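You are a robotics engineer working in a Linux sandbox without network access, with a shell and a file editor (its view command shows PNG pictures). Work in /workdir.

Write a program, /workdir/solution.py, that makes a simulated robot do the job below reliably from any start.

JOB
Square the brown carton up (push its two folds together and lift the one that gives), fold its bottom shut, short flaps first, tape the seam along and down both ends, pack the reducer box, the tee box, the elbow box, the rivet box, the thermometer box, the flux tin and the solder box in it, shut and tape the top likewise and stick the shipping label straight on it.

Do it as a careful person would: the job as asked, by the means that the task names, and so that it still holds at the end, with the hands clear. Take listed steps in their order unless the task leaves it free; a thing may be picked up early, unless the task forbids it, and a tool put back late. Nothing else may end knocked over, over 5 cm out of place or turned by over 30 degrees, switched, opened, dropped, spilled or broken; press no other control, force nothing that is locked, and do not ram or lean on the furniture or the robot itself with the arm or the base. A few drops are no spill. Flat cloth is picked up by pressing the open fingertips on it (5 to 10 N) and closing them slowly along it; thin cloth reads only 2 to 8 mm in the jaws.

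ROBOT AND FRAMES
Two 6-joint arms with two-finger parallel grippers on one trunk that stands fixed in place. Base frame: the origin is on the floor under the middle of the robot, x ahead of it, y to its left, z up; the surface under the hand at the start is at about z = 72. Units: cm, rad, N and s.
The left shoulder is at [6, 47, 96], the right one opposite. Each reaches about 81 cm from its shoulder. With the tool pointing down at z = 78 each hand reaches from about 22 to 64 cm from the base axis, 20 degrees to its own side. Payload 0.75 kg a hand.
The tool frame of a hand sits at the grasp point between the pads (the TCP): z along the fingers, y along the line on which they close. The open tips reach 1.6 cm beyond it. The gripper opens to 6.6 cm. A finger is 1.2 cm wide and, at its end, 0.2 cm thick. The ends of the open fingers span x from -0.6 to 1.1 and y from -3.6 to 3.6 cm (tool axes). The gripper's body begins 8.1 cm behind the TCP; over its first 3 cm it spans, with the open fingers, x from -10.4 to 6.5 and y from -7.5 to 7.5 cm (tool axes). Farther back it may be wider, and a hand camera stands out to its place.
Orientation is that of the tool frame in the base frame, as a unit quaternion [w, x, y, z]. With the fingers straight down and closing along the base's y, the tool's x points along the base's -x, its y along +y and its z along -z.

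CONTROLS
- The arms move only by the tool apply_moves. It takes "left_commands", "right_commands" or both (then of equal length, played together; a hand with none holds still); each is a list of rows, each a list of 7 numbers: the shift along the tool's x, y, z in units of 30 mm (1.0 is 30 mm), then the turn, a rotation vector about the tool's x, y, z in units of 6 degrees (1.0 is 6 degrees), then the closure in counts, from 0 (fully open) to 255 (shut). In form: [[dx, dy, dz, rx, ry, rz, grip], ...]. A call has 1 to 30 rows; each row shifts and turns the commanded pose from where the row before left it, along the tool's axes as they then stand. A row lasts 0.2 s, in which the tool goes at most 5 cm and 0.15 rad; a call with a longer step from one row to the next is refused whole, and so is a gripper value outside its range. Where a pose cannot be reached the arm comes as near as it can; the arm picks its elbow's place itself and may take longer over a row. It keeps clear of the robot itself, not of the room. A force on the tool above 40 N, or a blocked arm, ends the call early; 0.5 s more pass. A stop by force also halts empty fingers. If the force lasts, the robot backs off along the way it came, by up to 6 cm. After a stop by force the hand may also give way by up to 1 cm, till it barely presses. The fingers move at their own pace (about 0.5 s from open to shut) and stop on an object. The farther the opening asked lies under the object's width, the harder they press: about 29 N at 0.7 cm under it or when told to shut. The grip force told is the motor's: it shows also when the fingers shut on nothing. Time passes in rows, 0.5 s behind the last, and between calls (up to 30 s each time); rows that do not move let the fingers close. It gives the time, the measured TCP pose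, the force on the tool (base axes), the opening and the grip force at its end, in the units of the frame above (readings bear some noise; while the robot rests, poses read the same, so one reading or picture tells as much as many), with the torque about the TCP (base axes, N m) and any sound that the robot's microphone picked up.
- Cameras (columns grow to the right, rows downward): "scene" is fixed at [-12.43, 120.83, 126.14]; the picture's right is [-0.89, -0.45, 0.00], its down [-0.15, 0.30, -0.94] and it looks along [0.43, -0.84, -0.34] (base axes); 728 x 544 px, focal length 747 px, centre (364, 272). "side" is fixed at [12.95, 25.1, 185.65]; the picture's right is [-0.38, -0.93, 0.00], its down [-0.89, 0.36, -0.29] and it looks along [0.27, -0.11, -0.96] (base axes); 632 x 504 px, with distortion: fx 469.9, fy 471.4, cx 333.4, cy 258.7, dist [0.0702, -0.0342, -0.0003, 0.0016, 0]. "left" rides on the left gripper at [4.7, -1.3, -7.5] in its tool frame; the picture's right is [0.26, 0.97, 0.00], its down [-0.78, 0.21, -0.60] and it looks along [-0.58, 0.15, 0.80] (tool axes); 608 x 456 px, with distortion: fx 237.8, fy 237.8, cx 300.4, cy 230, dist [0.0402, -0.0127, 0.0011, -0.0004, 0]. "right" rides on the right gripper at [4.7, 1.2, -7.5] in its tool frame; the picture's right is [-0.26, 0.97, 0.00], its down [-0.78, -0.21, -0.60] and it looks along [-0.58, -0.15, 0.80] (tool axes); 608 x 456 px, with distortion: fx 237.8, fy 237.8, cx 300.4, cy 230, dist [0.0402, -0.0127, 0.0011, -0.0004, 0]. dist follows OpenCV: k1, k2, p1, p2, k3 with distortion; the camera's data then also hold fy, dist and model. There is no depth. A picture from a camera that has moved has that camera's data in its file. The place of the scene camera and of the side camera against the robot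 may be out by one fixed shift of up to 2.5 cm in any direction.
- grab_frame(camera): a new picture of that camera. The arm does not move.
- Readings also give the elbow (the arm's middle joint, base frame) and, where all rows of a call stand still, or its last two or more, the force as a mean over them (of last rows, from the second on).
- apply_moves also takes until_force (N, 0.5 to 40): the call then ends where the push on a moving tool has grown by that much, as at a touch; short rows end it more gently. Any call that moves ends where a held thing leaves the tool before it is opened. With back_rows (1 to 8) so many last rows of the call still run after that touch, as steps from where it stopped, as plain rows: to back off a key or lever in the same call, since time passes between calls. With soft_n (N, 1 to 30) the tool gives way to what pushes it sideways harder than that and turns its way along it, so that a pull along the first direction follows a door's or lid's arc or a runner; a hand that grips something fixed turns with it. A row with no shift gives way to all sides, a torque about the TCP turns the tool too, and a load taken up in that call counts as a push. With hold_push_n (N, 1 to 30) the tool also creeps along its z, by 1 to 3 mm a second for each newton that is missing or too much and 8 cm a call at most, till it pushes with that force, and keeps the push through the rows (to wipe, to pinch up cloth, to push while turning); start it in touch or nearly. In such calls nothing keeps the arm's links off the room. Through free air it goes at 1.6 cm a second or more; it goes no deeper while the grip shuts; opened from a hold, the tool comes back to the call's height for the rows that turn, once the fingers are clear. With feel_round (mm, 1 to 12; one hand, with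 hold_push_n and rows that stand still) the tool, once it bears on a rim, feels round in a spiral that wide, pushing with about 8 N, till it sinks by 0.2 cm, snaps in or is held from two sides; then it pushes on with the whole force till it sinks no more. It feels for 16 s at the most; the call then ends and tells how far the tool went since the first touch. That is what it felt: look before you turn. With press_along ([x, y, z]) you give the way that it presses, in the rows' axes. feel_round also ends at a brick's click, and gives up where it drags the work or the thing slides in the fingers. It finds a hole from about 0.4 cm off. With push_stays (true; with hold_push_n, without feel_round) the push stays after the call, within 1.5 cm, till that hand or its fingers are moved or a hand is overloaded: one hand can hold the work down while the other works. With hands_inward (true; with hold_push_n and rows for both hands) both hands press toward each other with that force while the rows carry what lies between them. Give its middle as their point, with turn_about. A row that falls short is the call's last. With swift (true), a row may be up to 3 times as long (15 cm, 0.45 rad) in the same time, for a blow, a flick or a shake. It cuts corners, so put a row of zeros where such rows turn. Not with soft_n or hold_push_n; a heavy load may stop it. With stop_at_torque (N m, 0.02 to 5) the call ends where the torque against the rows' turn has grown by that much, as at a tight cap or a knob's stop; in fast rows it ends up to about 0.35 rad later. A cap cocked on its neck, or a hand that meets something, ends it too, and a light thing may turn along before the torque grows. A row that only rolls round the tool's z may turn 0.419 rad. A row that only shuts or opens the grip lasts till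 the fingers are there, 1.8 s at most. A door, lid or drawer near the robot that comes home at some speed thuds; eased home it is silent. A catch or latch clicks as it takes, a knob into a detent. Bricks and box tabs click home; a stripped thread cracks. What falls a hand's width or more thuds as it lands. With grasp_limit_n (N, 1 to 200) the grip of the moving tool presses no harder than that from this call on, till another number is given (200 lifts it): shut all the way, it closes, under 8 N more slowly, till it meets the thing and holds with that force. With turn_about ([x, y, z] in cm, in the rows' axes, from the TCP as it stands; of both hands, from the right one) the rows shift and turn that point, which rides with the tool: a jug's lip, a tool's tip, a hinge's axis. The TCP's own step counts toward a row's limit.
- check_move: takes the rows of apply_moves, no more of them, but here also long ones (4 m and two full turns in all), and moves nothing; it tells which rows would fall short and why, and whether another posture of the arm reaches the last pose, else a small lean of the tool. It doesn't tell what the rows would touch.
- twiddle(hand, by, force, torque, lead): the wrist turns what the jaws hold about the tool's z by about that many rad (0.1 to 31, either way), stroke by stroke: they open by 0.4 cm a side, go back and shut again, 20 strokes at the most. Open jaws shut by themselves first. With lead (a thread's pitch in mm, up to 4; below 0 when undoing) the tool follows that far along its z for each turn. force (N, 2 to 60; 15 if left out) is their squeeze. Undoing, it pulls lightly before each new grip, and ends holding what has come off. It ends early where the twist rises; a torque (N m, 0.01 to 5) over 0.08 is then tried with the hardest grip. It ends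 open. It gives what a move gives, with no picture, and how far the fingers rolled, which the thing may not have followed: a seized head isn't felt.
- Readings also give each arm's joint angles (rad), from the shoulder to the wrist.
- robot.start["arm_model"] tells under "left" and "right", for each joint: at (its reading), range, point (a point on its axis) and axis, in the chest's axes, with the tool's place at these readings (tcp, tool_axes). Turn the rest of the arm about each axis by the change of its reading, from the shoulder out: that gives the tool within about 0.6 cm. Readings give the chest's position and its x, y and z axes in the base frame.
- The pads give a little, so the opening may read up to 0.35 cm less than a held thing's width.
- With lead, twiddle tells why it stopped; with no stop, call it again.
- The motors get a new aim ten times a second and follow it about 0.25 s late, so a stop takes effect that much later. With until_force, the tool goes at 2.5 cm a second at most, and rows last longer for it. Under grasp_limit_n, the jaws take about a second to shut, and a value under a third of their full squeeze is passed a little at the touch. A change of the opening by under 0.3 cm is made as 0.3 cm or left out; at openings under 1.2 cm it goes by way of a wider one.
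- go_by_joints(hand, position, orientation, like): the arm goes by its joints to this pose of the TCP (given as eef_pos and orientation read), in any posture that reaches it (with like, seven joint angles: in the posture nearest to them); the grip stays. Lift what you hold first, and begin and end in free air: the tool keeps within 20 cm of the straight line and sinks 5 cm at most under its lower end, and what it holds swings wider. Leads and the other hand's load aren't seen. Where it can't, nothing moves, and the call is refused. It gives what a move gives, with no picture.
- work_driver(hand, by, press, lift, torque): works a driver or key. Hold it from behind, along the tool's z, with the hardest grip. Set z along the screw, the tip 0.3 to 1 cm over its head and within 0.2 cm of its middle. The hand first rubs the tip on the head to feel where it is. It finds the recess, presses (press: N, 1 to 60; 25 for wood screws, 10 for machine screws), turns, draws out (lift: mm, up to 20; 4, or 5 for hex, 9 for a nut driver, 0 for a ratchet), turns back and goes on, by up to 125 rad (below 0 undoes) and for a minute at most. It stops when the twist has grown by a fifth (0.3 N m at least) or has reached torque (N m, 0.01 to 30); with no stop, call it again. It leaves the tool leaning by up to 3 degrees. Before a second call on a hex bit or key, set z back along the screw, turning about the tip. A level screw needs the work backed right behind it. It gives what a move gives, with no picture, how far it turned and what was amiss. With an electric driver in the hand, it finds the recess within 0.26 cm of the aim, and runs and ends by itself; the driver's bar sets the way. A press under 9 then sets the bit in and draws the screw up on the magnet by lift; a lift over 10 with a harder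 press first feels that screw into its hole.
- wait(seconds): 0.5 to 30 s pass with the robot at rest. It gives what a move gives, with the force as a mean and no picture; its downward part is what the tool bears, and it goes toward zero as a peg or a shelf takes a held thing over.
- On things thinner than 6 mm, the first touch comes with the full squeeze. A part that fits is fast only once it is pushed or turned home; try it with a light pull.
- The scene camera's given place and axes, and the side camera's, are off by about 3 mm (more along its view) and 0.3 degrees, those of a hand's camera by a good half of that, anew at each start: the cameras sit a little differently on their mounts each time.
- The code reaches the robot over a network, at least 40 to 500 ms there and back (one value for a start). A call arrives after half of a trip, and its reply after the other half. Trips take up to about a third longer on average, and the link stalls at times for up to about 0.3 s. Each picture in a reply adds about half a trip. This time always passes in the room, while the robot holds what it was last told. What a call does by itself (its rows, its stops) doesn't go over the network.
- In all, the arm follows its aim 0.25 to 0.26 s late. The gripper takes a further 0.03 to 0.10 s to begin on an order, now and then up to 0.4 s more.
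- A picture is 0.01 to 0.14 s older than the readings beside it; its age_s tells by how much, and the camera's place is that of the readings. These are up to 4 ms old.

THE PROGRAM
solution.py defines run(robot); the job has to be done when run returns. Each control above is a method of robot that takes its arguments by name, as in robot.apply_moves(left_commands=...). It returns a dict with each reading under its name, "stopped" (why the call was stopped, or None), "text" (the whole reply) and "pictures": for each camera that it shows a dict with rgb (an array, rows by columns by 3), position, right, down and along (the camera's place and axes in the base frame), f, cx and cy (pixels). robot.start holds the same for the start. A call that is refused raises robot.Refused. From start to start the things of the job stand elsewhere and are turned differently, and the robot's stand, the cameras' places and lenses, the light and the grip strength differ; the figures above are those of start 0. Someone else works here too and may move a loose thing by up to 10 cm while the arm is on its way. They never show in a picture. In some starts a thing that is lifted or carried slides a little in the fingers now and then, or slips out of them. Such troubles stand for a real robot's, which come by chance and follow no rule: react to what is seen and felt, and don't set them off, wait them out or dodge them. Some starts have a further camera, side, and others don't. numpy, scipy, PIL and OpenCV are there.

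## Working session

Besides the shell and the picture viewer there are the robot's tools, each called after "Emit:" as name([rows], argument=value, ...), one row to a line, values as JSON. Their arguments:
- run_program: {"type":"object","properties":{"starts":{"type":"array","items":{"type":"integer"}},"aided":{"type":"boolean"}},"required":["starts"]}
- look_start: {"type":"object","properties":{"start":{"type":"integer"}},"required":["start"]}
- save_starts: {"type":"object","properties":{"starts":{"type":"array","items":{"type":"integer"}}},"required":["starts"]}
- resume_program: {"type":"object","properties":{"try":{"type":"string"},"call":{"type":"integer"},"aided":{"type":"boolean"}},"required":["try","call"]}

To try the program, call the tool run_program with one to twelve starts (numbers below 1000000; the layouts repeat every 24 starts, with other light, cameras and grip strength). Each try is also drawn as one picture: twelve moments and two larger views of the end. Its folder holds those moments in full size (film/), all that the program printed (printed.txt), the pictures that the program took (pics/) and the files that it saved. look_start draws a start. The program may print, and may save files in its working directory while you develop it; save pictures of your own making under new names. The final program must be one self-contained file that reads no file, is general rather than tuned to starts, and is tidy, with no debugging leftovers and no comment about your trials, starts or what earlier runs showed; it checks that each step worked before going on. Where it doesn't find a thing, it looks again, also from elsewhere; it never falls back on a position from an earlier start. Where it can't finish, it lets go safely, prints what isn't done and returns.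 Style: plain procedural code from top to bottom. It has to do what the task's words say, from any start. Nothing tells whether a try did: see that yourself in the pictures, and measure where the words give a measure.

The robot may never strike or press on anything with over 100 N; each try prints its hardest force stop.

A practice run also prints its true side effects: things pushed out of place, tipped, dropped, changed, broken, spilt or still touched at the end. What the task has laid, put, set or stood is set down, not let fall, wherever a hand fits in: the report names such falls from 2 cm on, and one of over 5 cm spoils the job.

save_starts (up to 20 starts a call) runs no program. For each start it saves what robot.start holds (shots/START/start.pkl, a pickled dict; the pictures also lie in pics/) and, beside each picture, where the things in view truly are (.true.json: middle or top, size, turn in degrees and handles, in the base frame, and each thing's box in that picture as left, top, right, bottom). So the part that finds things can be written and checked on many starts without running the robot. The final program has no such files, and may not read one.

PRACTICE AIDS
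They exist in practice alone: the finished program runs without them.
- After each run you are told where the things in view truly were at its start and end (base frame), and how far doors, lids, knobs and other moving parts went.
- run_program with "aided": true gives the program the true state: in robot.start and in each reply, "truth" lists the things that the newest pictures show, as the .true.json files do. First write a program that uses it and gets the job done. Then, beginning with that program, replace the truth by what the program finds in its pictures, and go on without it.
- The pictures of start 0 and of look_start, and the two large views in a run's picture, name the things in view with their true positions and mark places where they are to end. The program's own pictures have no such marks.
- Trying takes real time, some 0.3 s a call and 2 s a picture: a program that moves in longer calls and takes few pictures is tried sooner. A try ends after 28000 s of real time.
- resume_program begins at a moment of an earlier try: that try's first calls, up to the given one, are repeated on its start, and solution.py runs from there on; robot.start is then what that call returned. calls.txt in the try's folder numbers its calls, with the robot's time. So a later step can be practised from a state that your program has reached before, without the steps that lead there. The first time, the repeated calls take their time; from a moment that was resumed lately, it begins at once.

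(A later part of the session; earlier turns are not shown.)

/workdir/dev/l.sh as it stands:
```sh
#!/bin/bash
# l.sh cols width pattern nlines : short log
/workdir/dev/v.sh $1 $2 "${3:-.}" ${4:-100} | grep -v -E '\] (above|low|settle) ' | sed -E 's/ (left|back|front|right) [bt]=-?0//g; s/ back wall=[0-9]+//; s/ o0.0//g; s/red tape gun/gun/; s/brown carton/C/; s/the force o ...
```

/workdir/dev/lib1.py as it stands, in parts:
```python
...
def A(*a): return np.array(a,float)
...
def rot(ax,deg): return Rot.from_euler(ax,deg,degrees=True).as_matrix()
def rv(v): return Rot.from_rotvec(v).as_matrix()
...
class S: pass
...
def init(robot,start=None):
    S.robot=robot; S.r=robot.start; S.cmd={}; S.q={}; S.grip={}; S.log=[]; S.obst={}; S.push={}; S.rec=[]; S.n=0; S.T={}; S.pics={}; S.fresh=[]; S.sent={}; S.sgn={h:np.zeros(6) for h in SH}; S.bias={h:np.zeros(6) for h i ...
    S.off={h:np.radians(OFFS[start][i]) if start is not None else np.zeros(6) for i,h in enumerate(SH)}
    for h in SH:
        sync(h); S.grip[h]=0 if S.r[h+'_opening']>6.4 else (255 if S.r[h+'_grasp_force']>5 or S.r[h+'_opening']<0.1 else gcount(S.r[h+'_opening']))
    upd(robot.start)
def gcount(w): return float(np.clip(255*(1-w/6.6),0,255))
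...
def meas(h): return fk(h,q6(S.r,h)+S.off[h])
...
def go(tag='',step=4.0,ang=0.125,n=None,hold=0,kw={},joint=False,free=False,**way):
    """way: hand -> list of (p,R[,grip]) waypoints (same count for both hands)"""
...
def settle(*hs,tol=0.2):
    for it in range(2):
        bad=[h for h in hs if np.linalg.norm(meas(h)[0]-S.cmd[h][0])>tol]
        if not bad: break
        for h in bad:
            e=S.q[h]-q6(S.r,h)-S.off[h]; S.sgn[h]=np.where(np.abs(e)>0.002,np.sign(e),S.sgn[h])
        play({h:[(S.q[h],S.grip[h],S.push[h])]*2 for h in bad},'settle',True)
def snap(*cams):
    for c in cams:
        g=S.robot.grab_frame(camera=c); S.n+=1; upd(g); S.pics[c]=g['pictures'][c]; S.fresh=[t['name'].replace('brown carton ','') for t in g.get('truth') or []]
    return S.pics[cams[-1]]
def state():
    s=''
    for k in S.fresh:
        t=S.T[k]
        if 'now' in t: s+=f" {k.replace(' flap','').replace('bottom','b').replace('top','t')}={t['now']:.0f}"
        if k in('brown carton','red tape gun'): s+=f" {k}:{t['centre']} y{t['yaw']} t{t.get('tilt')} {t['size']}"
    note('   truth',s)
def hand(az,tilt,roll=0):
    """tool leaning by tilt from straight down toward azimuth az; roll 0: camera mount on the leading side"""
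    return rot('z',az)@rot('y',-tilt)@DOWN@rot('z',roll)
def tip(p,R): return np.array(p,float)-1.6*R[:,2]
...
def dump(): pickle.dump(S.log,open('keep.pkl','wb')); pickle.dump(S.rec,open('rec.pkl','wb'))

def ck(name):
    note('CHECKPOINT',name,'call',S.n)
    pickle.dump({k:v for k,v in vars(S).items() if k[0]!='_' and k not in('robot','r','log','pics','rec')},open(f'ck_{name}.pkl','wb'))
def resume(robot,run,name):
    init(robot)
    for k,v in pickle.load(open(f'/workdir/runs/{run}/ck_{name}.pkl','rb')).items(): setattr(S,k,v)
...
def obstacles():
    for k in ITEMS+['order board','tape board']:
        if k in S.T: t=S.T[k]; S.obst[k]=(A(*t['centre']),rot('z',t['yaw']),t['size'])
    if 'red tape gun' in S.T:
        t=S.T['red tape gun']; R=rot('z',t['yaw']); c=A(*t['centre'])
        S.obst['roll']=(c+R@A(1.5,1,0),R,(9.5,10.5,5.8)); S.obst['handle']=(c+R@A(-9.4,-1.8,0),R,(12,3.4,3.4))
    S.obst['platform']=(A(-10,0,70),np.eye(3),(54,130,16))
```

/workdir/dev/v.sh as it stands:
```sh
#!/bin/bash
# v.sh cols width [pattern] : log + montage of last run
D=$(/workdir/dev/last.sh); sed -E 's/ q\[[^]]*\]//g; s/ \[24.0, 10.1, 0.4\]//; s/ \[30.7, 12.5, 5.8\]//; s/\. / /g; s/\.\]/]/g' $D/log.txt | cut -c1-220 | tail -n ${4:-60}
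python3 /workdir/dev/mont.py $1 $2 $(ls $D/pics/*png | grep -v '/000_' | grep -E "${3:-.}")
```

```bash
cd /workdir; dev/l.sh 4 300
```

```text
   CLEAR left -0.2 solder box row 0
   CLEAR left -0.2 solder box row 0
   CLEAR left -0.2 solder box row 0
   CLEAR left -0.9 solder box row 2
[9 17] down l p[39.5 17.7 75.2] d[0.4 -0.4 1.4] a1 F[-9 7 26] o4.1 r p[38.8 -26.1 74.6] d[0.3 0.1 0.2] a1 F[-1 -1 4]
   CLEAR left -0.6 solder box row 0
[10 18] in l p[39.4 17.1 74.6] d[0.3 -0.4 0.7] a1 F[-2 0 8] o4.0 r p[38.8 -25.5 74.5] d[0.3 0 0.1] a1 F[-3 -3 3]
   CLEAR left -0.4 solder box row 0
[11 20] th2 l p[39.3 16.9 74.4] d[0.2 -0.6 0.5] a2 F[-1 11 6] o4.0 r p[38.7 -25.3 74.5] d[0.2 0.3 0.1] a0 F[-2 -9 3]
   CLEAR left -0.4 solder box row 0
[12 22] th2 l p[39.3 16.9 74.4] d[0.2 -0.6 0.5] a2 F[2 17 6] o4.0 r p[38.7 -25.3 74.4] d[0.2 0.2 0.1] a1 F[-0 -17 1]
   truth  C:[41.2, 4.6, 72.2] y-90.0 t0 left wall=2 gun:[45.2, -35.0, 76.1] y10.0 t0
   CLEAR left -0.4 solder box row 0
[14 24] th6 l p[39.3 16.8 74.4] d[0.2 -0.6 0.5] a2 F[-1 17 9] o4.0 r p[38.2 -25.3 75.3] d[-0.3 0.3 -0.3] a1 F[4 -14 -7]
   truth  C:[41.0, 4.5, 72.5] y-91.0 t1 left wall=2 gun:[45.2, -35.0, 76.1] y10.0 t0
   CLEAR left -0.4 solder box row 0
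[16 26] th12 l p[39.3 16.8 74.4] d[0.2 -0.4 0.5] a2 F[-5 16 10] o4.0 r p[38.2 -25.3 77 ] d[-0.3 0.2 -0.3] a1 F[4 -9 -5]
   truth  C:[41.1, 4.5, 73.0] y-91.0 t4 left wall=2 gun:[45.2, -35.0, 76.1] y10.0 t0
   CLEAR left -0.4 solder box row 0
[18 28] th20 l p[39.5 16.5 74.4] d[0.4 -0.1 0.5] a1 F[-6 13 10] o4.0 r p[38.2 -25.2 79.4] d[-0.3 0.2 -0.2] a1 F[4 -5 -4]
   truth  C:[41.2, 4.2, 73.6] y-91.0 t7 left wall=2 gun:[45.2, -35.0, 76.1] y10.0 t0
   CLEAR left 0.2 solder box row 0
[20 31] th35 l p[40 15.4 74.4] d[0.9 0.7 0.5] a1 F[-7 14 12] o4.0 r p[38.6 -25.7 83.3] d[0.1 -0.4 -0.2] a1 F[4 -3 -2]
   truth  C:[41.9, 3.3, 74.8] y-91.0 t13 left wall=2 gun:[45.2, -35.0, 76.1] y10.0 t0
[22 34] th50 l p[40.7 13.9 74.3] d[1.6 1.7 0.4] a1 F[-0 16 18] o4.0 r p[39.5 -26.4 86.8] d[1 -1.3 0.1] a3 F[0 -10 -0]
   truth  C:[42.6, 1.9, 75.9] y-90.0 t18 left wall=2
   CLEAR left -0.1 solder box row 1
[24 36] th65 l p[41.7 12.4 74.1] d[2.6 2.9 0.2] a2 F[-10 29 21] o4.1 r p[40.6 -27.2 89.6] d[2.1 -2.7 0.5] a5 F[1 -18 4]
   truth  C:[43.6, 0.4, 76.7] y-90.0 t22 left wall=2
   CLEAR left -0.5 solder box row 7
[26 40] th80 l p[39.8 10 74 ] d[0.7 0.4 0.1] a1 F[1 2 3] o4.0 r p[38.9 -20.5 90.7] d[0.4 -0.3 0.4] a1 F[-3 -4 2]
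   truth  C:[41.9, -3.3, 72.5] y-89.0 t2 left wall=75 right wall=75
   CLEAR left -0.5 solder box row 0
[28 42] th90 l p[39.8 10 74.1] d[0.7 0.3 0.1] a1 F[2 2 5] o4.0 r p[38.9 -17.7 90.7] d[0.4 -0.3 0.1] a1 F[-3 -4 3]
   truth  C:[41.9, -3.4, 72.3] y-89.0 t1 left wall=86 right wall=86
   CLEAR left -0.5 solder box row 0
[30 44] th100 l p[40 10.2 74 ] d[0.9 0.6 0.1] a1 F[-0 4 3] o4.0 r p[40 -16.1 90.5] d[1.5 -1.7 0.2] a3 F[-3 -12 3]
   truth  C:[42.0, -3.4, 72.2] y-90.0 t0 left wall=92 right wall=92
   CLEAR left -0.5 solder box row 0
[32 47] th110 l p[40.5 11 74 ] d[1.4 1.4 0.1] a2 F[-4 15 8] o4.0 r p[42 -15 90.4] d[3.5 -3.4 0.9] a6 F[-5 -23 12]
   truth  C:[42.8, -3.7, 72.2] y-89.0 t0 left wall=97 right wall=97
   CLEAR left -0.5 solder box row 0
[34 51] th90 l p[40.5 11 74 ] d[1.4 1.4 0.1] a2 F[-1 9 10] o4.0 r p[38.6 -17.5 90.5] d[0.1 -0.1 -0.1] a0 F[4 4 -4]
   truth  C:[43.0, -2.5, 72.2] y-90.0 t0 left wall=84 right wall=84
CHECKPOINT square call 35
[36 54] off r p[38.4 -22.5 91.6] d[-0.1 -0.1 0 ] a1 F[5 2 -3]
   truth  C:[43.0, -2.5, 72.2] y-90.0 t0 left wall=37
   truth  C:[43.0, -2.5, 72.2] y-90.0 t0 left wall=37
```

View /tmp/m.png

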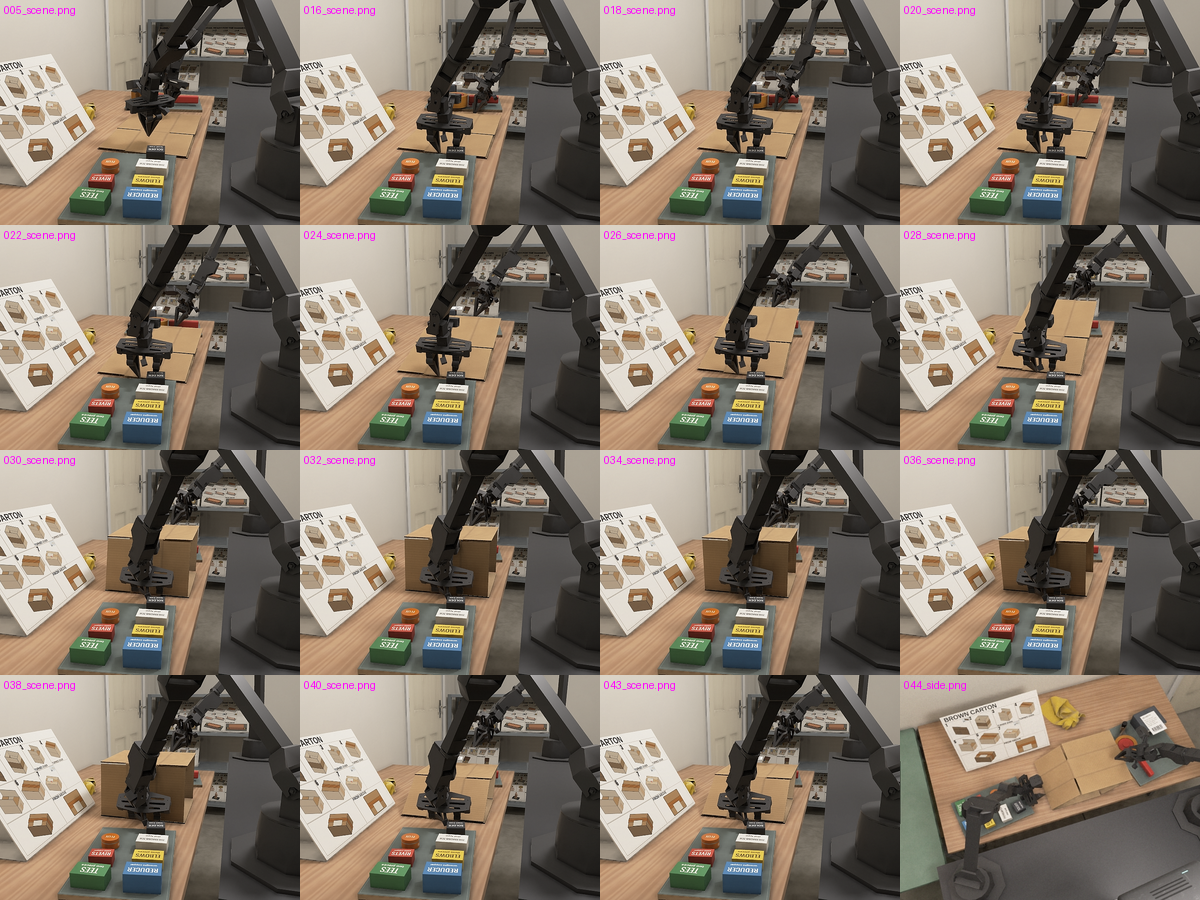

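```bash
cd /workdir; cat dev/lib1.py dev/vis0.py > /tmp/k.py; cat >> /tmp/k.py <<'E'
im=cv2.imread('/workdir/runs/008_start8/pics/056_left.png')
import glob
best=[]
for n in range(40):
    s=pickle.load(open(f'/workdir/shots/{n}/start.pkl','rb'))
    import json
    for cam in ('scene','side','left'):
        for t in json.load(open(f'/workdir/shots/{n}/pics/000_{cam}.true.json'))['things']:
            if t['name']=='carton leaflet': b=t['box']; best.append(((b[2]-b[0])*(b[3]-b[1]),n,cam,b))
print(sorted(best)[-5:])
im=cv2.imread('/workdir/runs/008_start8/pics/019_right.png'); im=cv2.rotate(im,cv2.ROTATE_180)[85:265,195:380]
im2=cv2.imread('/workdir/start0/pics/000_side.png')[40:240,120:330]
cv2.imwrite('/tmp/n.png',np.hstack([cv2.resize(im,(700,700),interpolation=cv2.INTER_CUBIC),cv2.resize(im2,(700,700),interpolation=cv2.INTER_CUBIC)]))
E
python3 /tmp/k.py
```

```text
[(32465, 32, 'side', [151, 21, 366, 172]), (88128, 32, 'scene', [0, 123, 288, 429]), (89698, 32, 'left', [-14, 139, 287, 437])]
```

View /tmp/n.png

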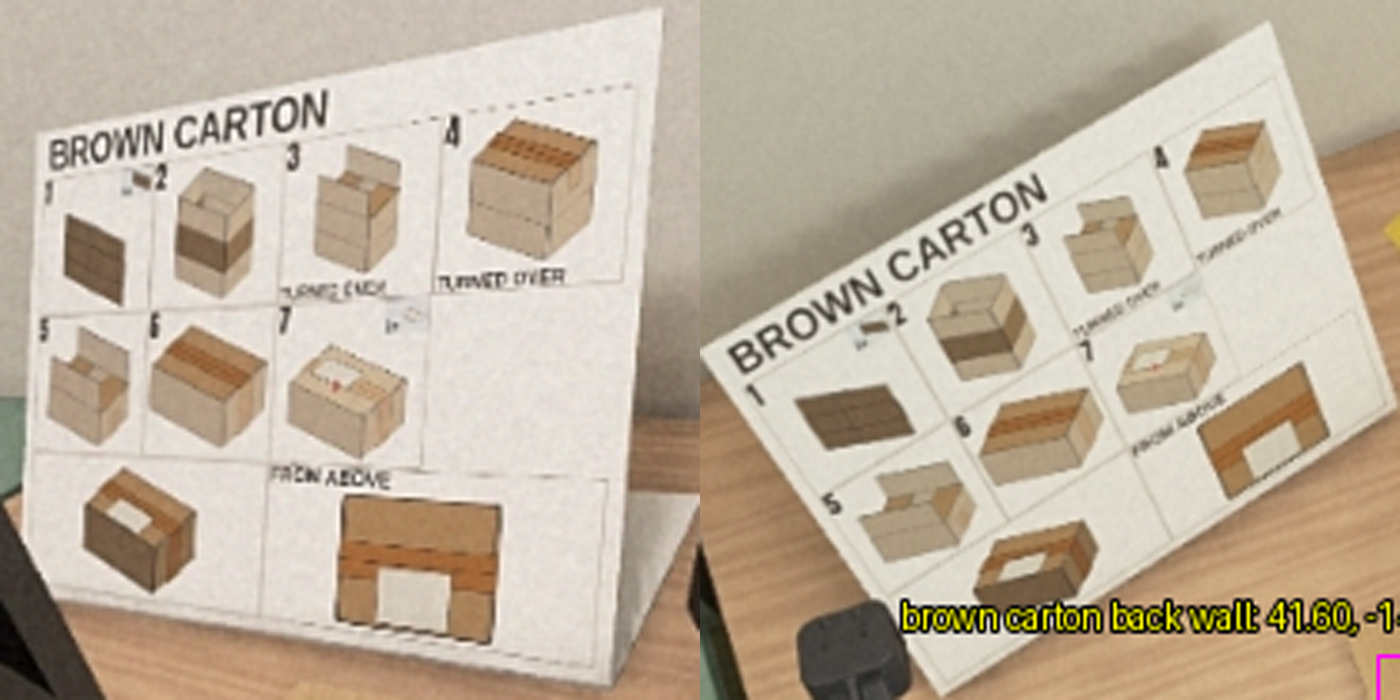

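```bash
cd /workdir
cat > dev/e5.py <<'E'
def cart():
    c=S.T['brown carton']; C=A(*c['centre']); C[2]=72; ex=rot('z',c['yaw'])@A(1,0,0)
    return C,ex,np.cross(Z,ex),c['yaw']
def at(p,R,g=None,f=(0,0,0)): return (tip(p,R),R,g,f)
def edge(p,R,g=None,f=(0,0,0)): return (np.array(p,float)-R@A(-0.6,0,1.6),R,g,f)
def run(robot):
    init(robot,8); snap('side'); obstacles()
    C,ex,ey,yaw=cart()
    RL=hand(-40,10); RR=hand(40,10)
    pl=C-7*ex; pr=C+24*ex
    go('above',joint=True,free=True,left=at(pl+11*Z,RL,255),right=at(pr+11*Z,RR,255))
    go('low',free=True,left=at(pl+2.5*Z,RL),right=at(pr+2.5*Z,RR))
    d=A(-6.5,0,0)
    go('drag',step=1,left=[at(pl+0.3*Z,RL),at(pl+d+0.3*Z,RL),at(pl+d+5*Z,RL)],right=[at(pr+0.6*Z,RR),at(pr+d+0.6*Z,RR),at(pr+d+5*Z,RR)])
    snap('scene'); state(); obstacles(); ck('dragged')
    C,ex,ey,yaw=cart()
    Lf=C-12*ex+0.5*ey; Rf=C+29*ex-1.5*ey
    def HL(t): return hand(yaw,t)
    def HR(t): return hand(yaw+180,t)
    RL=HL(22); RR=HR(8); zl=0.45; zr=0.6
    go('above',joint=True,free=True,left=edge(Lf-0.7*ex+6*Z,RL,255),right=edge(Rf+0.7*ex+8*Z,RR,gcount(2.5)))
    go('low',free=True,left=edge(Lf-0.7*ex+2*Z,RL),right=edge(Rf+0.7*ex+2*Z,RR)); settle('left','right')
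    go('down',step=0.6,left=edge(Lf-0.7*ex+(zl-0.2)*Z,RL),right=edge(Rf+0.7*ex+zr*Z,RR))
    Rf=Rf+0.15*ex
    go('in',step=0.5,left=edge(Lf+zl*Z,RL),right=edge(Rf+zr*Z,RR))
    for th,F in ((2,10),(2,20),(6,22),(12,20),(20,12),(35,6),(50,4),(65,3),(80,3),(90,3)):
        t=np.radians(th); sh=min(7,17*(1-np.cos(t))*0.9)
        RL=HL(np.interp(th,[35,80],[22,44])); RR=HR(np.interp(th,[20,90],[8,45]))
        go(f'th{th}',step=0.6,left=edge(Lf+sh*ex+np.interp(th,[35,80],[zl,1.5])*Z,RL,None,F*ex),right=edge(Rf+(sh-17*(1-np.cos(t)))*ex+(zr-0.6+17*np.sin(t))*Z,RR,None,-F*ex))
        if F!=10: snap('scene'); state()
    ck('square')
    dump()
E
cat dev/lib1.py dev/e5.py > solution.py
```

```text
(no output)
```

Emit:
run_program(starts=[8], aided=true)

```text
start 8: the program ran to its end; ended at 44 s after 30 calls; force stops 0; side effects: carton right is still touched; carton left is still touched; picture: runs/015_start8/film.png
truly, at the start (base frame, cm): brown carton middle [45.4, 2.7, 72.2], turned -90.0 degrees; reducer box middle [32.1, 45.3, 75.2], turned 9.0 degrees; brown carton inside top [41.0, 2.7, 80.8], turned -90.0 degrees; tee box middle [42.4, 46.7, 74.8], turned 4.0 degrees; elbow box middle [33.1, 37.6, 74.6], turned 8.0 degrees; rivet box middle [43.5, 39.0, 74.5], turned 11.0 degrees; thermometer box middle [34.2, 29.9, 74.7], turned 5.0 degrees; flux tin middle [44.5, 31.2, 74.6], turned 7.0 degrees; solder box middle [35.2, 22.1, 75.0], turned 10.0 degrees; shipping label middle [54.9, -49.4, 80.7], turned -80.0 degrees; brown carton front bottom flap middle [36.1, 2.7, 72.2], turned to 0.0 degrees (shut 90.0, open 0.0); brown carton left bottom flap middle [36.4, 6.2, 72.9], turned to 0.0 degrees (shut 90.0, open 0.0);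 brown carton back bottom flap middle [36.1, -14.3, 73.2], turned to 0.0 degrees (shut 90.0, open 0.0); brown carton left wall middle [45.4, 6.2, 72.9], turned to 2.0 degrees (shut 90.0, open 0.0); order board middle [38.8, 34.4, 72.6], turned 7.0 degrees; brown carton back wall middle [45.5, -14.3, 73.2], turned to 178.0 degrees (shut 90.0, open 0.0)
truly, at the end (base frame, cm): brown carton middle [39.9, -3.4, 72.5], turned -90.0 degrees; reducer box middle [32.1, 45.3, 75.2], turned 9.0 degrees; brown carton inside top [35.5, -3.6, 81.2], turned -90.0 degrees; tee box middle [42.4, 46.7, 74.8], turned 4.0 degrees; elbow box middle [33.1, 37.6, 74.6], turned 8.0 degrees; rivet box middle [43.5, 39.0, 74.5], turned 11.0 degrees; thermometer box middle [34.2, 29.9, 74.7], turned 5.0 degrees; flux tin middle [44.5, 31.2, 74.6], turned 7.0 degrees; solder box middle [35.2, 22.2, 75.0], turned 10.0 degrees; shipping label middle [54.9, -49.4, 80.7], turned -80.0 degrees; brown carton left wall middle [40.0, 8.4, 81.5], turned to 88.8 degrees (shut 90.0, open 0.0); brown carton right wall middle [39.9, -16.0, 80.8], turned to 88.8 degrees (shut 90.0, open 0.0); brown carton left top flap middle [49.0, 8.4, 81.5], turned to 0.0 degrees (shut 90.0, open 0.0); brown carton left bottom flap middle [31.0, 8.4, 81.5], turned to 0.0 degrees (shut 90.0, open 0.0); brown carton right bottom flap middle [30.9, -15.9, 80.8], turned to -0.0 degrees (shut 90.0, open 0.0); brown carton back wall middle [39.9, -4.2, 89.8], turned to 91.2 degrees (shut 90.0, open 0.0)
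truly, parts that move: brown carton front bottom flap turns from 90 (shut) to 0 (open) degrees: 0 at the start, 0 to 0.1 on the way, 0.1 at the end; brown carton left bottom flap turns from 90 (shut) to 0 (open) degrees: 0 at the start, 0 to 0 on the way, 0 at the end; brown carton back bottom flap turns from 90 (shut) to 0 (open) degrees: 0 at the start, 0 to 0 on the way, 0 at the end; brown carton left wall turns from 90 (shut) to 0 (open) degrees: 2 at the start, 2 to 88.8 on the way, 88.8 at the end; brown carton back wall turns from 90 (shut) to 0 (open) degrees: 178 at the start, 91.2 to 178 on the way, 91.2 at the end; brown carton left top flap turns from 90 (shut) to 0 (open) degrees: 0 at the start, 0 to 0 on the way, 0 at the end; brown carton right bottom flap turns from 90 (shut) to 0 (open) degrees: -0 at the start, -0 to -0 on the way, -0 at the end; brown carton right wall turns from 90 (shut) to 0 (open) degrees: 61.1 at the start, 61.1 to 88.8 on the way, 88.8 at the end
```

```bash
cd /workdir; dev/l.sh 4 300
```

```text
[4 9] drag l p[38.6 10.2 78.1] d[-0.1 0.4 -0.5] a1 F[-2 0 -4] r p[38.5 -21.4 78.4] d[-0.1 0.1 -0.2] a0 F[2 2 -4]
   truth  C:[39.9, 3.0, 72.2] y-90.0 t0 left wall=2
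CHECKPOINT dragged call 5
   CLEAR left -0.0 solder box row 2
[10 18] down l p[40.6 16.8 74 ] d[0.2 -0 0.5] a0 F[-11 9 16] r p[38.3 -27.4 74.2] d[-0.1 0.1 0.1] a0 F[-3 -2 3] o2.5
   CLEAR left -0.1 solder box row 0
[11 19] in l p[40.8 16.6 74 ] d[0.4 0.5 0.3] a1 F[-12 12 17] r p[38.6 -26.9 74.3] d[0.2 0.1 0.2] a1 F[-4 -2 2] o2.5
   CLEAR left -0.0 solder box row 0
[12 21] th2 l p[40.8 15.9 74.1] d[0.4 -0.3 0.4] a1 F[-2 10 6] r p[38.5 -26.1 74.4] d[0.1 0.9 0.3] a1 F[-0 -7 2] o2.5
   CLEAR left -0.0 solder box row 0
[13 22] th2 l p[40.8 15.8 74 ] d[0.4 -0.3 0.3] a1 F[-3 22 6] r p[38.5 -26.2 74.3] d[0.1 0.8 0.2] a1 F[-4 -19 2] o2.5
   truth  C:[40.1, 3.3, 72.2] y-91.0 t0 left wall=2 gun:[45.2, -35.0, 76.1] y10.0 t0
   CLEAR left 0.0 solder box row 0
[15 24] th6 l p[40.8 15.8 74 ] d[0.4 -0.3 0.3] a2 F[-0 22 4] r p[38.2 -26.1 75.2] d[-0.2 0.8 -0.1] a2 F[4 -16 -6] o2.5
   truth  C:[40.0, 3.2, 72.2] y-91.0 t0 left wall=5 gun:[45.2, -35.0, 76.1] y10.0 t0
   CLEAR left 0.1 solder box row 0
[17 26] th12 l p[40.7 15.7 74 ] d[0.3 -0.1 0.2] a1 F[-3 21 7] r p[37.9 -26.1 76.9] d[-0.5 0.8 -0.1] a2 F[1 -14 -5] o2.5
   truth  C:[39.8, 3.0, 72.2] y-91.0 t0 left wall=10 gun:[45.2, -35.0, 76.1] y10.0 t0
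[19 29] th20 l p[40.7 15 73.9] d[0.3 -0.2 0.2] a1 F[-4 14 5] r p[38.1 -26.1 79.2] d[-0.3 0.7 -0.1] a1 F[-0 -9 -4] o2.5
   truth  C:[39.9, 2.4, 72.2] y-91.0 t0 left wall=18 gun:[45.2, -35.0, 76.1] y10.0 t0
[21 32] th35 l p[40.7 13.2 74 ] d[0.3 -0.1 0.3] a0 F[-5 9 6] r p[38.1 -26.6 82.9] d[-0.3 0.3 -0.2] a1 F[4 -2 -3] o2.5
   truth  C:[39.9, 0.6, 72.5] y-91.0 t1 left wall=29 gun:[45.2, -35.0, 76.1] y10.0 t0
   CLEAR left 0.2 solder box row 4
[23 34] th50 l p[40.9 10.9 74 ] d[0.5 0.1 0.1] a1 F[-4 8 8] r p[38.1 -26.6 86 ] d[-0.3 0.1 -0.2] a1 F[4 -1 -2] o2.5
   truth  C:[40.1, -1.9, 72.5] y-91.0 t1 left wall=44
[25 37] th65 l p[40.8 9.7 74.1] d[0.4 0.2 -0 ] a0 F[1 3 4] r p[38.4 -24.6 88.4] d[-0 0.1 -0 ] a1 F[-0 -2 -3] o2.5
   truth  C:[40.0, -3.4, 72.5] y-91.0 t1 left wall=61 right wall=61
   CLEAR left 0.2 solder box row 3
[27 40] th80 l p[40.7 9.7 74.1] d[0.3 0.2 -0.1] a0 F[1 1 1] r p[38.6 -20.5 90 ] d[0.2 0.1 0.4] a1 F[-4 -5 5] o2.5
   truth  C:[39.9, -3.4, 72.5] y-90.0 t1 left wall=78 right wall=78
   CLEAR left 0.2 solder box row 2
[29 43] th90 l p[40.7 9.8 74 ] d[0.3 0.3 -0.2] a1 F[1 2 3] r p[38.6 -17.5 90.3] d[0.2 0.2 0.6] a1 F[-4 -4 7] o2.5
   truth  C:[39.9, -3.4, 72.5] y-90.0 t2 left wall=89 right wall=89
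CHECKPOINT square call 30
```

```bash
cd /workdir
cat > dev/e6.py <<'E'
def cart():
    c=S.T['brown carton']; C=A(*c['centre']); C[2]=72; ex=rot('z',c['yaw'])@A(1,0,0)
    return C,ex,np.cross(Z,ex),c['yaw']
def at(p,R,g=None,f=(0,0,0)): return (tip(p,R),R,g,f)
def edge(p,R,g=None,f=(0,0,0)): return (np.array(p,float)-R@A(-0.6,0,1.6),R,g,f)
def run(robot):
    resume(robot,'015_start8','square')
    C,ex,ey,yaw=cart()
    def hold(c,sw,turn,F,gap=0,off=3):
        W=rv(-np.radians(sw)*ex); up=rv(-np.radians(turn)*ex)@Z
        return dict(left=edge(c-(12.35+gap)*ex-off*up,W@hand(yaw,45),gcount(5),F*ex),right=edge(c+(12.35+gap)*ex+off*up,W@hand(yaw+180,45),gcount(5),-F*ex))
    c=C+8.85*Z
    go('slide',step=1,**hold(c,0,0,0,0.5)); snap('scene'); state()
    go('swing',step=1,**hold(c,-45,0,0,0.5)); snap('scene'); state()
    go('squeeze',step=1,**hold(c,-45,0,8)); snap('scene'); state()
    for a in (0,30,60,90):
        go('roll',step=1,**hold(C+(0.8+max(8.85,13.55*np.sin(np.radians(a))+8.85*np.cos(np.radians(a)))+(2 if a==0 else 0.5))*Z,a-45,a,8)); snap('scene'); state()
    go('down',step=0.5,**hold(C+13.4*Z,45,90,8)); snap('scene'); state()
    ck('stood')
    go('free',step=1,**hold(C+13.4*Z,45,90,0,3)); snap('scene','side'); state()
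    ck('free')
    dump()
E
cat dev/lib1.py dev/e6.py > solution.py
```

```text
(no output)
```

Emit:
resume_program(try="015_start8", call=30, aided=true)

```text
start 8: the program ran to its end; ended at 66 s after 19 calls; force stops 0; side effects: carton right is still touched; picture: runs/016_start8/film.png
truly, at the start (base frame, cm): brown carton middle [45.4, 2.7, 72.2], turned -90.0 degrees; reducer box middle [32.1, 45.3, 75.2], turned 9.0 degrees; brown carton inside top [41.0, 2.7, 80.8], turned -90.0 degrees; tee box middle [42.4, 46.7, 74.8], turned 4.0 degrees; elbow box middle [33.1, 37.6, 74.6], turned 8.0 degrees; rivet box middle [43.5, 39.0, 74.5], turned 11.0 degrees; thermometer box middle [34.2, 29.9, 74.7], turned 5.0 degrees; flux tin middle [44.5, 31.2, 74.6], turned 7.0 degrees; solder box middle [35.2, 22.1, 75.0], turned 10.0 degrees; shipping label middle [54.9, -49.4, 80.7], turned -80.0 degrees; brown carton front bottom flap middle [36.1, 2.7, 72.2], turned to 0.0 degrees (shut 90.0, open 0.0); brown carton left bottom flap middle [36.4, 6.2, 72.9], turned to 0.0 degrees (shut 90.0, open 0.0); brown carton back bottom flap middle [36.1, -14.3, 73.2], turned to 0.0 degrees (shut 90.0, open 0.0); brown carton left wall middle [45.4, 6.2, 72.9], turned to 2.0 degrees (shut 90.0, open 0.0); order board middle [38.8, 34.4, 72.6], turned 7.0 degrees; brown carton back wall middle [45.5, -14.3, 73.2], turned to 178.0 degrees (shut 90.0, open 0.0)
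truly, at the end (base frame, cm): brown carton middle [39.8, 5.4, 72.2], turned -78.0 degrees; reducer box middle [32.1, 45.4, 75.2], turned 10.0 degrees; brown carton inside top [35.4, 4.5, 80.9], turned -78.0 degrees; tee box middle [42.4, 46.8, 74.8], turned 5.0 degrees; elbow box middle [33.1, 37.7, 74.6], turned 9.0 degrees; rivet box middle [43.4, 39.0, 74.5], turned 12.0 degrees; thermometer box middle [34.2, 29.9, 74.7], turned 6.0 degrees; flux tin middle [44.5, 31.3, 74.6], turned 8.0 degrees; solder box middle [35.2, 22.2, 75.0], turned 11.0 degrees; shipping label middle [54.9, -49.4, 80.7], turned -80.0 degrees; brown carton left wall middle [38.6, 10.8, 77.9], turned to 39.2 degrees (shut 90.0, open 0.0); brown carton right wall middle [43.7, -12.9, 77.6], turned to 39.2 degrees (shut 90.0, open 0.0); brown carton left bottom flap middle [29.8, 8.9, 77.9], turned to 0.0 degrees (shut 90.0, open 0.0); brown carton right bottom flap middle [34.9, -14.7, 77.6], turned to 0.8 degrees (shut 90.0, open 0.0); brown carton left top flap middle [47.4, 12.7, 77.8], turned to 1.5 degrees (shut 90.0, open 0.0); brown carton back wall middle [42.6, -7.5, 83.3], turned to 140.8 degrees (shut 90.0, open 0.0)
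truly, parts that move: brown carton front bottom flap turns from 90 (shut) to 0 (open) degrees: 0 at the start, 0 to 0.1 on the way, 0.1 at the end; brown carton left bottom flap turns from 90 (shut) to 0 (open) degrees: 0 at the start, 0 to 0 on the way, 0 at the end; brown carton back bottom flap turns from 90 (shut) to 0 (open) degrees: 0 at the start, 0 to 0.3 on the way, 0.3 at the end; brown carton left wall turns from 90 (shut) to 0 (open) degrees: 2 at the start, 2 to 88.8 on the way, 39.2 at the end; brown carton back wall turns from 90 (shut) to 0 (open) degrees: 178 at the start, 91.2 to 178 on the way, 140.8 at the end; brown carton left top flap turns from 90 (shut) to 0 (open) degrees: 0 at the start, 0 to 2.8 on the way, 1.5 at the end; brown carton front top flap turns from 90 (shut) to 0 (open) degrees: 0.1 at the start, 0.1 to 0.1 on the way, 0.1 at the end; brown carton right wall turns from 90 (shut) to 0 (open) degrees: 88.8 at the start, 39.2 to 88.8 on the way, 39.2 at the end
```

```bash
cd /workdir; dev/l.sh 4 300 '0(3[2-9]|[4-9].)_'
```

```text
   CLEAR left 0.1 solder box row 0
[31 46] slide l p[40 11.2 77.9] d[0.1 0.2 -0.7] a1 F[5 -2 -6] o5.0 r p[40.1 -18.1 84.7] d[0.2 -0.3 0.1] a0 F[-3 -3 1] o5.0
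   truth  C:[39.1, -0.3, 73.0] y-90.0 t4 right wall=62 left wall=62
   limit left [ 0.67  0.58  2.09  2.28  0.5  -3.27]
   limit left [ 0.7   0.59  2.13  2.53  0.55 -3.57]
   limit left [ 0.73  0.6   2.16  2.73  0.63 -3.81]
   limit left [ 0.75  0.63  2.19  2.88  0.73 -4  ]
   limit right [ 0.52  0.33  2.3   2.18  0.54 -3.34]
   limit right [ 0.55  0.34  2.34  2.42  0.6  -3.63]
   limit right [ 0.57  0.36  2.38  2.61  0.69 -3.87]
   CLEAR left 0.1 solder box row 6
[33 48] swing l p[39.9 11.5 78.1] d[0.5 0.5 -0.2] a49 F[0 1 3] o5.0 r p[39.5 -18 84.5] d[0.1 -0.2 0.2] a37 F[0 -1 3] o5.0
   truth  C:[39.6, -0.6, 74.8] y-91.0 t13 left wall=50
   limit left [ 0.76  0.63  2.18  2.88  0.73 -4  ]
   limit left [ 0.76  0.63  2.18  2.88  0.72 -4  ]
   limit left [ 0.76  0.63  2.17  2.89  0.72 -4  ]
   limit right [ 0.58  0.36  2.38  2.61  0.68 -3.87]
   limit right [ 0.58  0.36  2.37  2.62  0.68 -3.87]
   limit right [ 0.59  0.37  2.37  2.62  0.68 -3.87]
   CLEAR left 0.1 solder box row 1
[35 50] squeeze l p[39.8 10.6 78.2] d[0.4 0.1 -0.2] a56 F[-0 7 2] o4.9 r p[39.3 -16.7 84.7] d[-0.1 0.6 0.4] a45 F[-1 -8 4] o5.0
   truth  C:[39.6, -1.2, 76.6] y-91.0 t22 left wall=42 right b=1
   limit left [ 0.76  0.6   2.18  2.88  0.7  -3.99]
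   limit left [ 0.76  0.57  2.19  2.87  0.67 -3.98]
   limit left [ 0.76  0.54  2.2   2.86  0.65 -3.97]
   limit right [ 0.59  0.33  2.37  2.6   0.65 -3.84]
   limit right [ 0.59  0.3   2.37  2.58  0.62 -3.81]
   limit right [ 0.59  0.27  2.37  2.55  0.59 -3.78]
[37 53] roll l p[38.2 9.5 80.6] d[-1.2 -1 -0.5] a53 F[3 -3 -7] o5.0 r p[38.6 -16 87.3] d[-0.8 1.3 0.2] a40 F[3 1 -6] o5.0
   truth  C:[38.6, -0.5, 77.4] y-92.0 t26 left wall=37 right b=1
   limit left [ 0.74  0.49  2.18  2.7   0.54 -3.76]
   limit left [ 0.73  0.44  2.16  2.47  0.45 -3.47]
   limit left [ 0.71  0.41  2.13  2.15  0.41 -3.1 ]
   limit right [ 0.56  0.23  2.32  2.29  0.51 -3.47]
   limit right [ 0.53  0.21  2.26  1.97  0.47 -3.1 ]
[39 55] roll l p[37.1 9.3 85.5] d[-1.1 -1.2 -0.3] a1 F[-0 0 -4] o5.0 r p[40.2 -16 91.4] d[-1 1.3 0.4] a2 F[-4 -3 0] o5.0
   truth  C:[39.2, 2.1, 76.3] y-85.0 t20 left wall=43 right b=1
[41 58] roll l p[36.4 9 88.9] d[-1.1 -1.5 0.2] a2 F[-5 4 1] o5.0 r p[41.7 -15.7 92 ] d[-1 1.6 0.4] a2 F[-6 -2 -0] o5.0
   truth  C:[39.9, 3.5, 76.0] y-81.0 t19 left wall=45 right b=1
[43 60] roll l p[36.8 9.3 87.8] d[-0.6 -1.2 0.5] a1 F[-4 5 3] o5.0 r p[42.8 -16.2 87.8] d[-0.6 1.1 0.4] a2 F[-8 -7 1] o5.0
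   truth  C:[40.1, 5.3, 74.9] y-76.0 t13 right b=1 left wall=42 left t=3
[45 63] down l p[37 9.1 87 ] d[-0.4 -1.4 1.1] a2 F[-3 5 8] o4.9 r p[43.5 -16.9 86.4] d[0.1 0.4 0.5] a2 F[0 -8 3] o5.0
   truth  C:[40.3, 5.2, 74.5] y-75.0 t11 left wall=42 right b=1 left t=3
CHECKPOINT stood call 46
[47 65] free l p[37.5 13.5 85.6] d[0.1 -0 -0.3] a0 F[6 -4 -5] o5.0 r p[43.2 -20.5 85.4] d[-0.2 -0.2 -0.5] a1 F[8 2 -5] o5.0
   truth  C:[39.8, 5.4, 72.2] y-78.0 t0 left wall=39 right b=1 left t=2
CHECKPOINT free call 49
```

View /tmp/m.png

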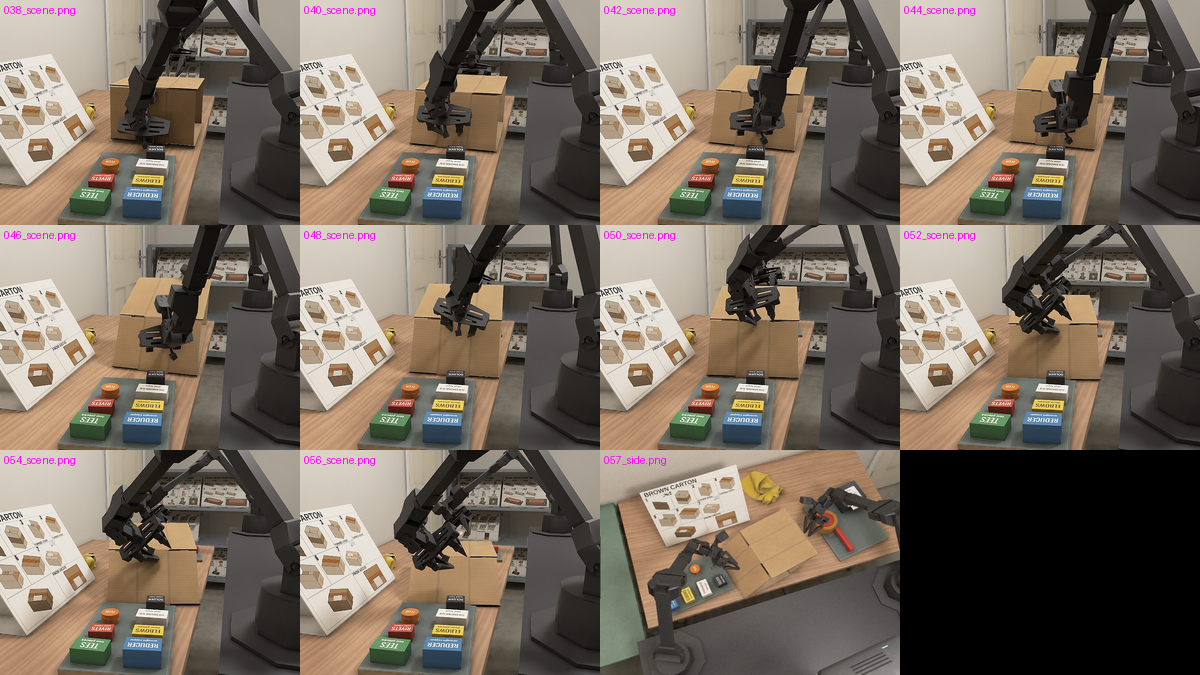

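```bash
cd /workdir
cat >> dev/lib1.py <<'E'
def cart():
    c=S.T['brown carton']; C=A(*c['centre']); C[2]=72; ex=rot('z',c['yaw'])@A(1,0,0)
    return C,ex,np.cross(Z,ex),c['yaw']
def at(p,R,g=None,f=(0,0,0)): return (tip(p,R),R,g,f)
def edge(p,R,g=None,f=(0,0,0)): return (np.array(p,float)-R@A(-0.6,0,1.6),R,g,f)
E
cat > dev/e6.py <<'E'
def run(robot):
    resume(robot,'015_start8','square')
    C,ex,ey,yaw=cart()
    p,R=meas('right')
    go('press',step=1,right=(p-0.3*ex-0.3*Z,R,None,-8*Z-2*ex)); snap('scene'); state()
    p,R=S.cmd['left']
    go('leave',step=1,left=[(p-1*ex+0.5*Z,),(p-2*ex+10*Z,)]); snap('scene'); state()
    ck('pressed')
    C,ex,ey,yaw=cart()
    H=C-12.35*ex-4.7*ey+11*Z
    def P(a,r): a=np.radians(a); return H+r*(-ey*np.cos(a)+ex*np.sin(a))
    go('above',joint=True,left=at(P(-15,6.5),hand(yaw+10,72)))
    for a,back in ((30,0),(60,0),(90,0),(110,0),(130,0)):
        go(f'fold{a}',step=1,left=[at(P(b,6),hand(yaw+10+b*0.3,72)) for b in range(0,a+1,10)]); snap('scene'); state()
        go('back',step=1,left=[at(P(b,6),hand(yaw+10+b*0.3,72)) for b in range(a-10,-1,-10)]); snap('scene'); state()
    ck('folded')
    p,R=meas('right')
    go('release',step=1,right=(p+3*ex+3*Z,R)); snap('scene','side'); state()
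    dump()
E
cat dev/lib1.py dev/e6.py > solution.py
```

```text
(no output)
```

Emit:
resume_program(try="015_start8", call=30, aided=true)

```text
start 8: the program ran to its end; ended at 103 s after 28 calls; force stops 0; side effects: none; picture: runs/017_start8/film.png
truly, at the start (base frame, cm): brown carton middle [45.4, 2.7, 72.2], turned -90.0 degrees; reducer box middle [32.1, 45.3, 75.2], turned 9.0 degrees; brown carton inside top [41.0, 2.7, 80.8], turned -90.0 degrees; tee box middle [42.4, 46.7, 74.8], turned 4.0 degrees; elbow box middle [33.1, 37.6, 74.6], turned 8.0 degrees; rivet box middle [43.5, 39.0, 74.5], turned 11.0 degrees; thermometer box middle [34.2, 29.9, 74.7], turned 5.0 degrees; flux tin middle [44.5, 31.2, 74.6], turned 7.0 degrees; solder box middle [35.2, 22.1, 75.0], turned 10.0 degrees; shipping label middle [54.9, -49.4, 80.7], turned -80.0 degrees; brown carton front bottom flap middle [36.1, 2.7, 72.2], turned to 0.0 degrees (shut 90.0, open 0.0); brown carton left bottom flap middle [36.4, 6.2, 72.9], turned to 0.0 degrees (shut 90.0, open 0.0); brown carton back bottom flap middle [36.1, -14.3, 73.2], turned to 0.0 degrees (shut 90.0, open 0.0); brown carton left wall middle [45.4, 6.2, 72.9], turned to 2.0 degrees (shut 90.0, open 0.0); order board middle [38.8, 34.4, 72.6], turned 7.0 degrees; brown carton back wall middle [45.5, -14.3, 73.2], turned to 178.0 degrees (shut 90.0, open 0.0)
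truly, at the end (base frame, cm): brown carton middle [46.2, -1.5, 72.3], turned -111.0 degrees; reducer box middle [32.1, 45.3, 75.2], turned 9.0 degrees; tee box middle [42.4, 46.7, 74.8], turned 4.0 degrees; elbow box middle [33.1, 37.6, 74.6], turned 8.0 degrees; rivet box middle [43.5, 39.0, 74.5], turned 11.0 degrees; thermometer box middle [34.2, 29.9, 74.7], turned 5.0 degrees; flux tin middle [44.5, 31.2, 74.6], turned 7.0 degrees; solder box middle [35.1, 22.6, 75.0], turned 16.0 degrees; shipping label middle [54.9, -49.4, 80.7], turned -80.0 degrees; brown carton left bottom flap middle [41.9, 9.3, 80.8], turned to 34.2 degrees (shut 90.0, open 0.0); brown carton right wall middle [41.5, -14.2, 80.9], turned to 80.9 degrees (shut 90.0, open 0.0); brown carton back bottom flap middle [37.0, -0.7, 89.8], turned to 0.0 degrees (shut 90.0, open 0.0); brown carton right bottom flap middle [33.1, -10.9, 81.1], turned to -0.0 degrees (shut 90.0, open 0.0); brown carton front bottom flap middle [37.5, 1.9, 72.3], turned to -3.6 degrees (shut 90.0, open 0.0); brown carton right top flap middle [49.9, -17.5, 80.6], turned to 0.1 degrees (shut 90.0, open 0.0); brown carton back wall middle [45.7, -4.2, 89.5], turned to 99.1 degrees (shut 90.0, open 0.0)
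truly, parts that move: brown carton front bottom flap turns from 90 (shut) to 0 (open) degrees: 0 at the start, -3.6 to 0.1 on the way, -3.6 at the end; brown carton left bottom flap turns from 90 (shut) to 0 (open) degrees: 0 at the start, 0 to 59.6 on the way, 34.2 at the end; brown carton back bottom flap turns from 90 (shut) to 0 (open) degrees: 0 at the start, 0 to 0 on the way, 0 at the end; brown carton left wall turns from 90 (shut) to 0 (open) degrees: 2 at the start, 2 to 90.3 on the way, 81 at the end; brown carton back wall turns from 90 (shut) to 0 (open) degrees: 178 at the start, 89.7 to 178 on the way, 99.1 at the end; brown carton right wall turns from 90 (shut) to 0 (open) degrees: 88.8 at the start, 80.9 to 90.3 on the way, 80.9 at the end; brown carton left top flap turns from 90 (shut) to 0 (open) degrees: 0 at the start, 0 to 0 on the way, 0 at the end; brown carton right bottom flap turns from 90 (shut) to 0 (open) degrees: -0 at the start, -0 to -0 on the way, -0 at the end
```

```bash
cd /workdir; dev/l.sh 4 300 '0(3[8-9]|[4-9].)_'
```

```text
[31 45] press r p[38.6 -17 90.5] d[0.1 0.1 0.4] a1 F[-4 -4 13] o2.5
   truth  C:[39.9, -3.4, 72.5] y-90.0 t2 left wall=90 right wall=90
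   CLEAR left 0.2 solder box row 2
[33 49] leave l p[40.2 11.6 83.7] d[-0.2 0.1 -0.5] a1 F[5 -4 -4]
   truth  C:[39.9, -3.4, 72.2] y-90.0 t0 left wall=89 right wall=89
CHECKPOINT pressed call 34
[36 58] fold30 l p[29.7 7.6 83 ] d[0.2 0.2 -0.5] a1 F[-4 8 3]
   truth  C:[39.9, -3.4, 72.2] y-90.0 t0 left b=26 right wall=89 left wall=89
[38 60] back l p[29 10.6 82.9] d[0.1 0.2 -0.6] a1 F[2 -2 -6]
   truth  C:[40.0, -3.4, 72.2] y-90.0 t0 left b=10 right wall=89 left wall=89
[40 64] fold60 l p[31.5 5.4 82.9] d[0 0.3 -0.6] a1 F[-4 7 4]
   truth  C:[40.4, -3.3, 72.2] y-91.0 t0 left b=51 right wall=88 left wall=88
[42 68] back l p[29 10.6 82.8] d[0.1 0.1 -0.7] a1 F[2 -2 -6]
   truth  C:[40.4, -3.3, 72.2] y-91.0 t0 left b=24 right wall=88 left wall=88
[44 73] fold90 l p[34.5 4.6 82.9] d[0.2 0.5 -0.6] a1 F[-6 10 3]
   truth  C:[42.4, -3.7, 72.2] y-98.0 t0 left b=60 right wall=87 left wall=87
[46 78] back l p[29.1 10.8 82.9] d[0.2 0.3 -0.6] a1 F[2 -2 -5]
   truth  C:[42.3, -3.7, 72.2] y-98.0 t0 left b=29 right wall=88 left wall=88
[48 83] fold110 l p[36.5 4.7 83.3] d[0.3 0.3 -0.2] a1 F[-2 4 3]
   truth  C:[45.5, -2.0, 72.3] y-109.0 t2 left b=34 right wall=81 front b=-4 left wall=81
[50 88] back l p[29.1 10.7 83 ] d[0.1 0.2 -0.5] a1 F[2 -2 -5]
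   truth  C:[45.5, -2.0, 72.3] y-109.0 t2 right wall=81 left b=34 front b=-4
[52 94] fold130 l p[37.9 5.5 83.1] d[-0 0.1 -0.4] a1 F[-2 3 3]
   truth  C:[46.2, -1.5, 72.3] y-111.0 t2 left b=34 right wall=81 front b=-4 left wall=81
[54 99] back l p[29.2 10.7 83 ] d[0.2 0.3 -0.5] a1 F[2 -2 -4]
   truth  C:[46.2, -1.5, 72.3] y-111.0 t2 right wall=81 left b=34 front b=-4
CHECKPOINT folded call 55
[56 102] release r p[38.3 -20.4 92.4] d[-0.2 -0.3 -0.1] a1 F[5 3 -3] o2.5
   truth  C:[46.2, -1.5, 72.3] y-111.0 t2 left b=34 right wall=81 front b=-4
```

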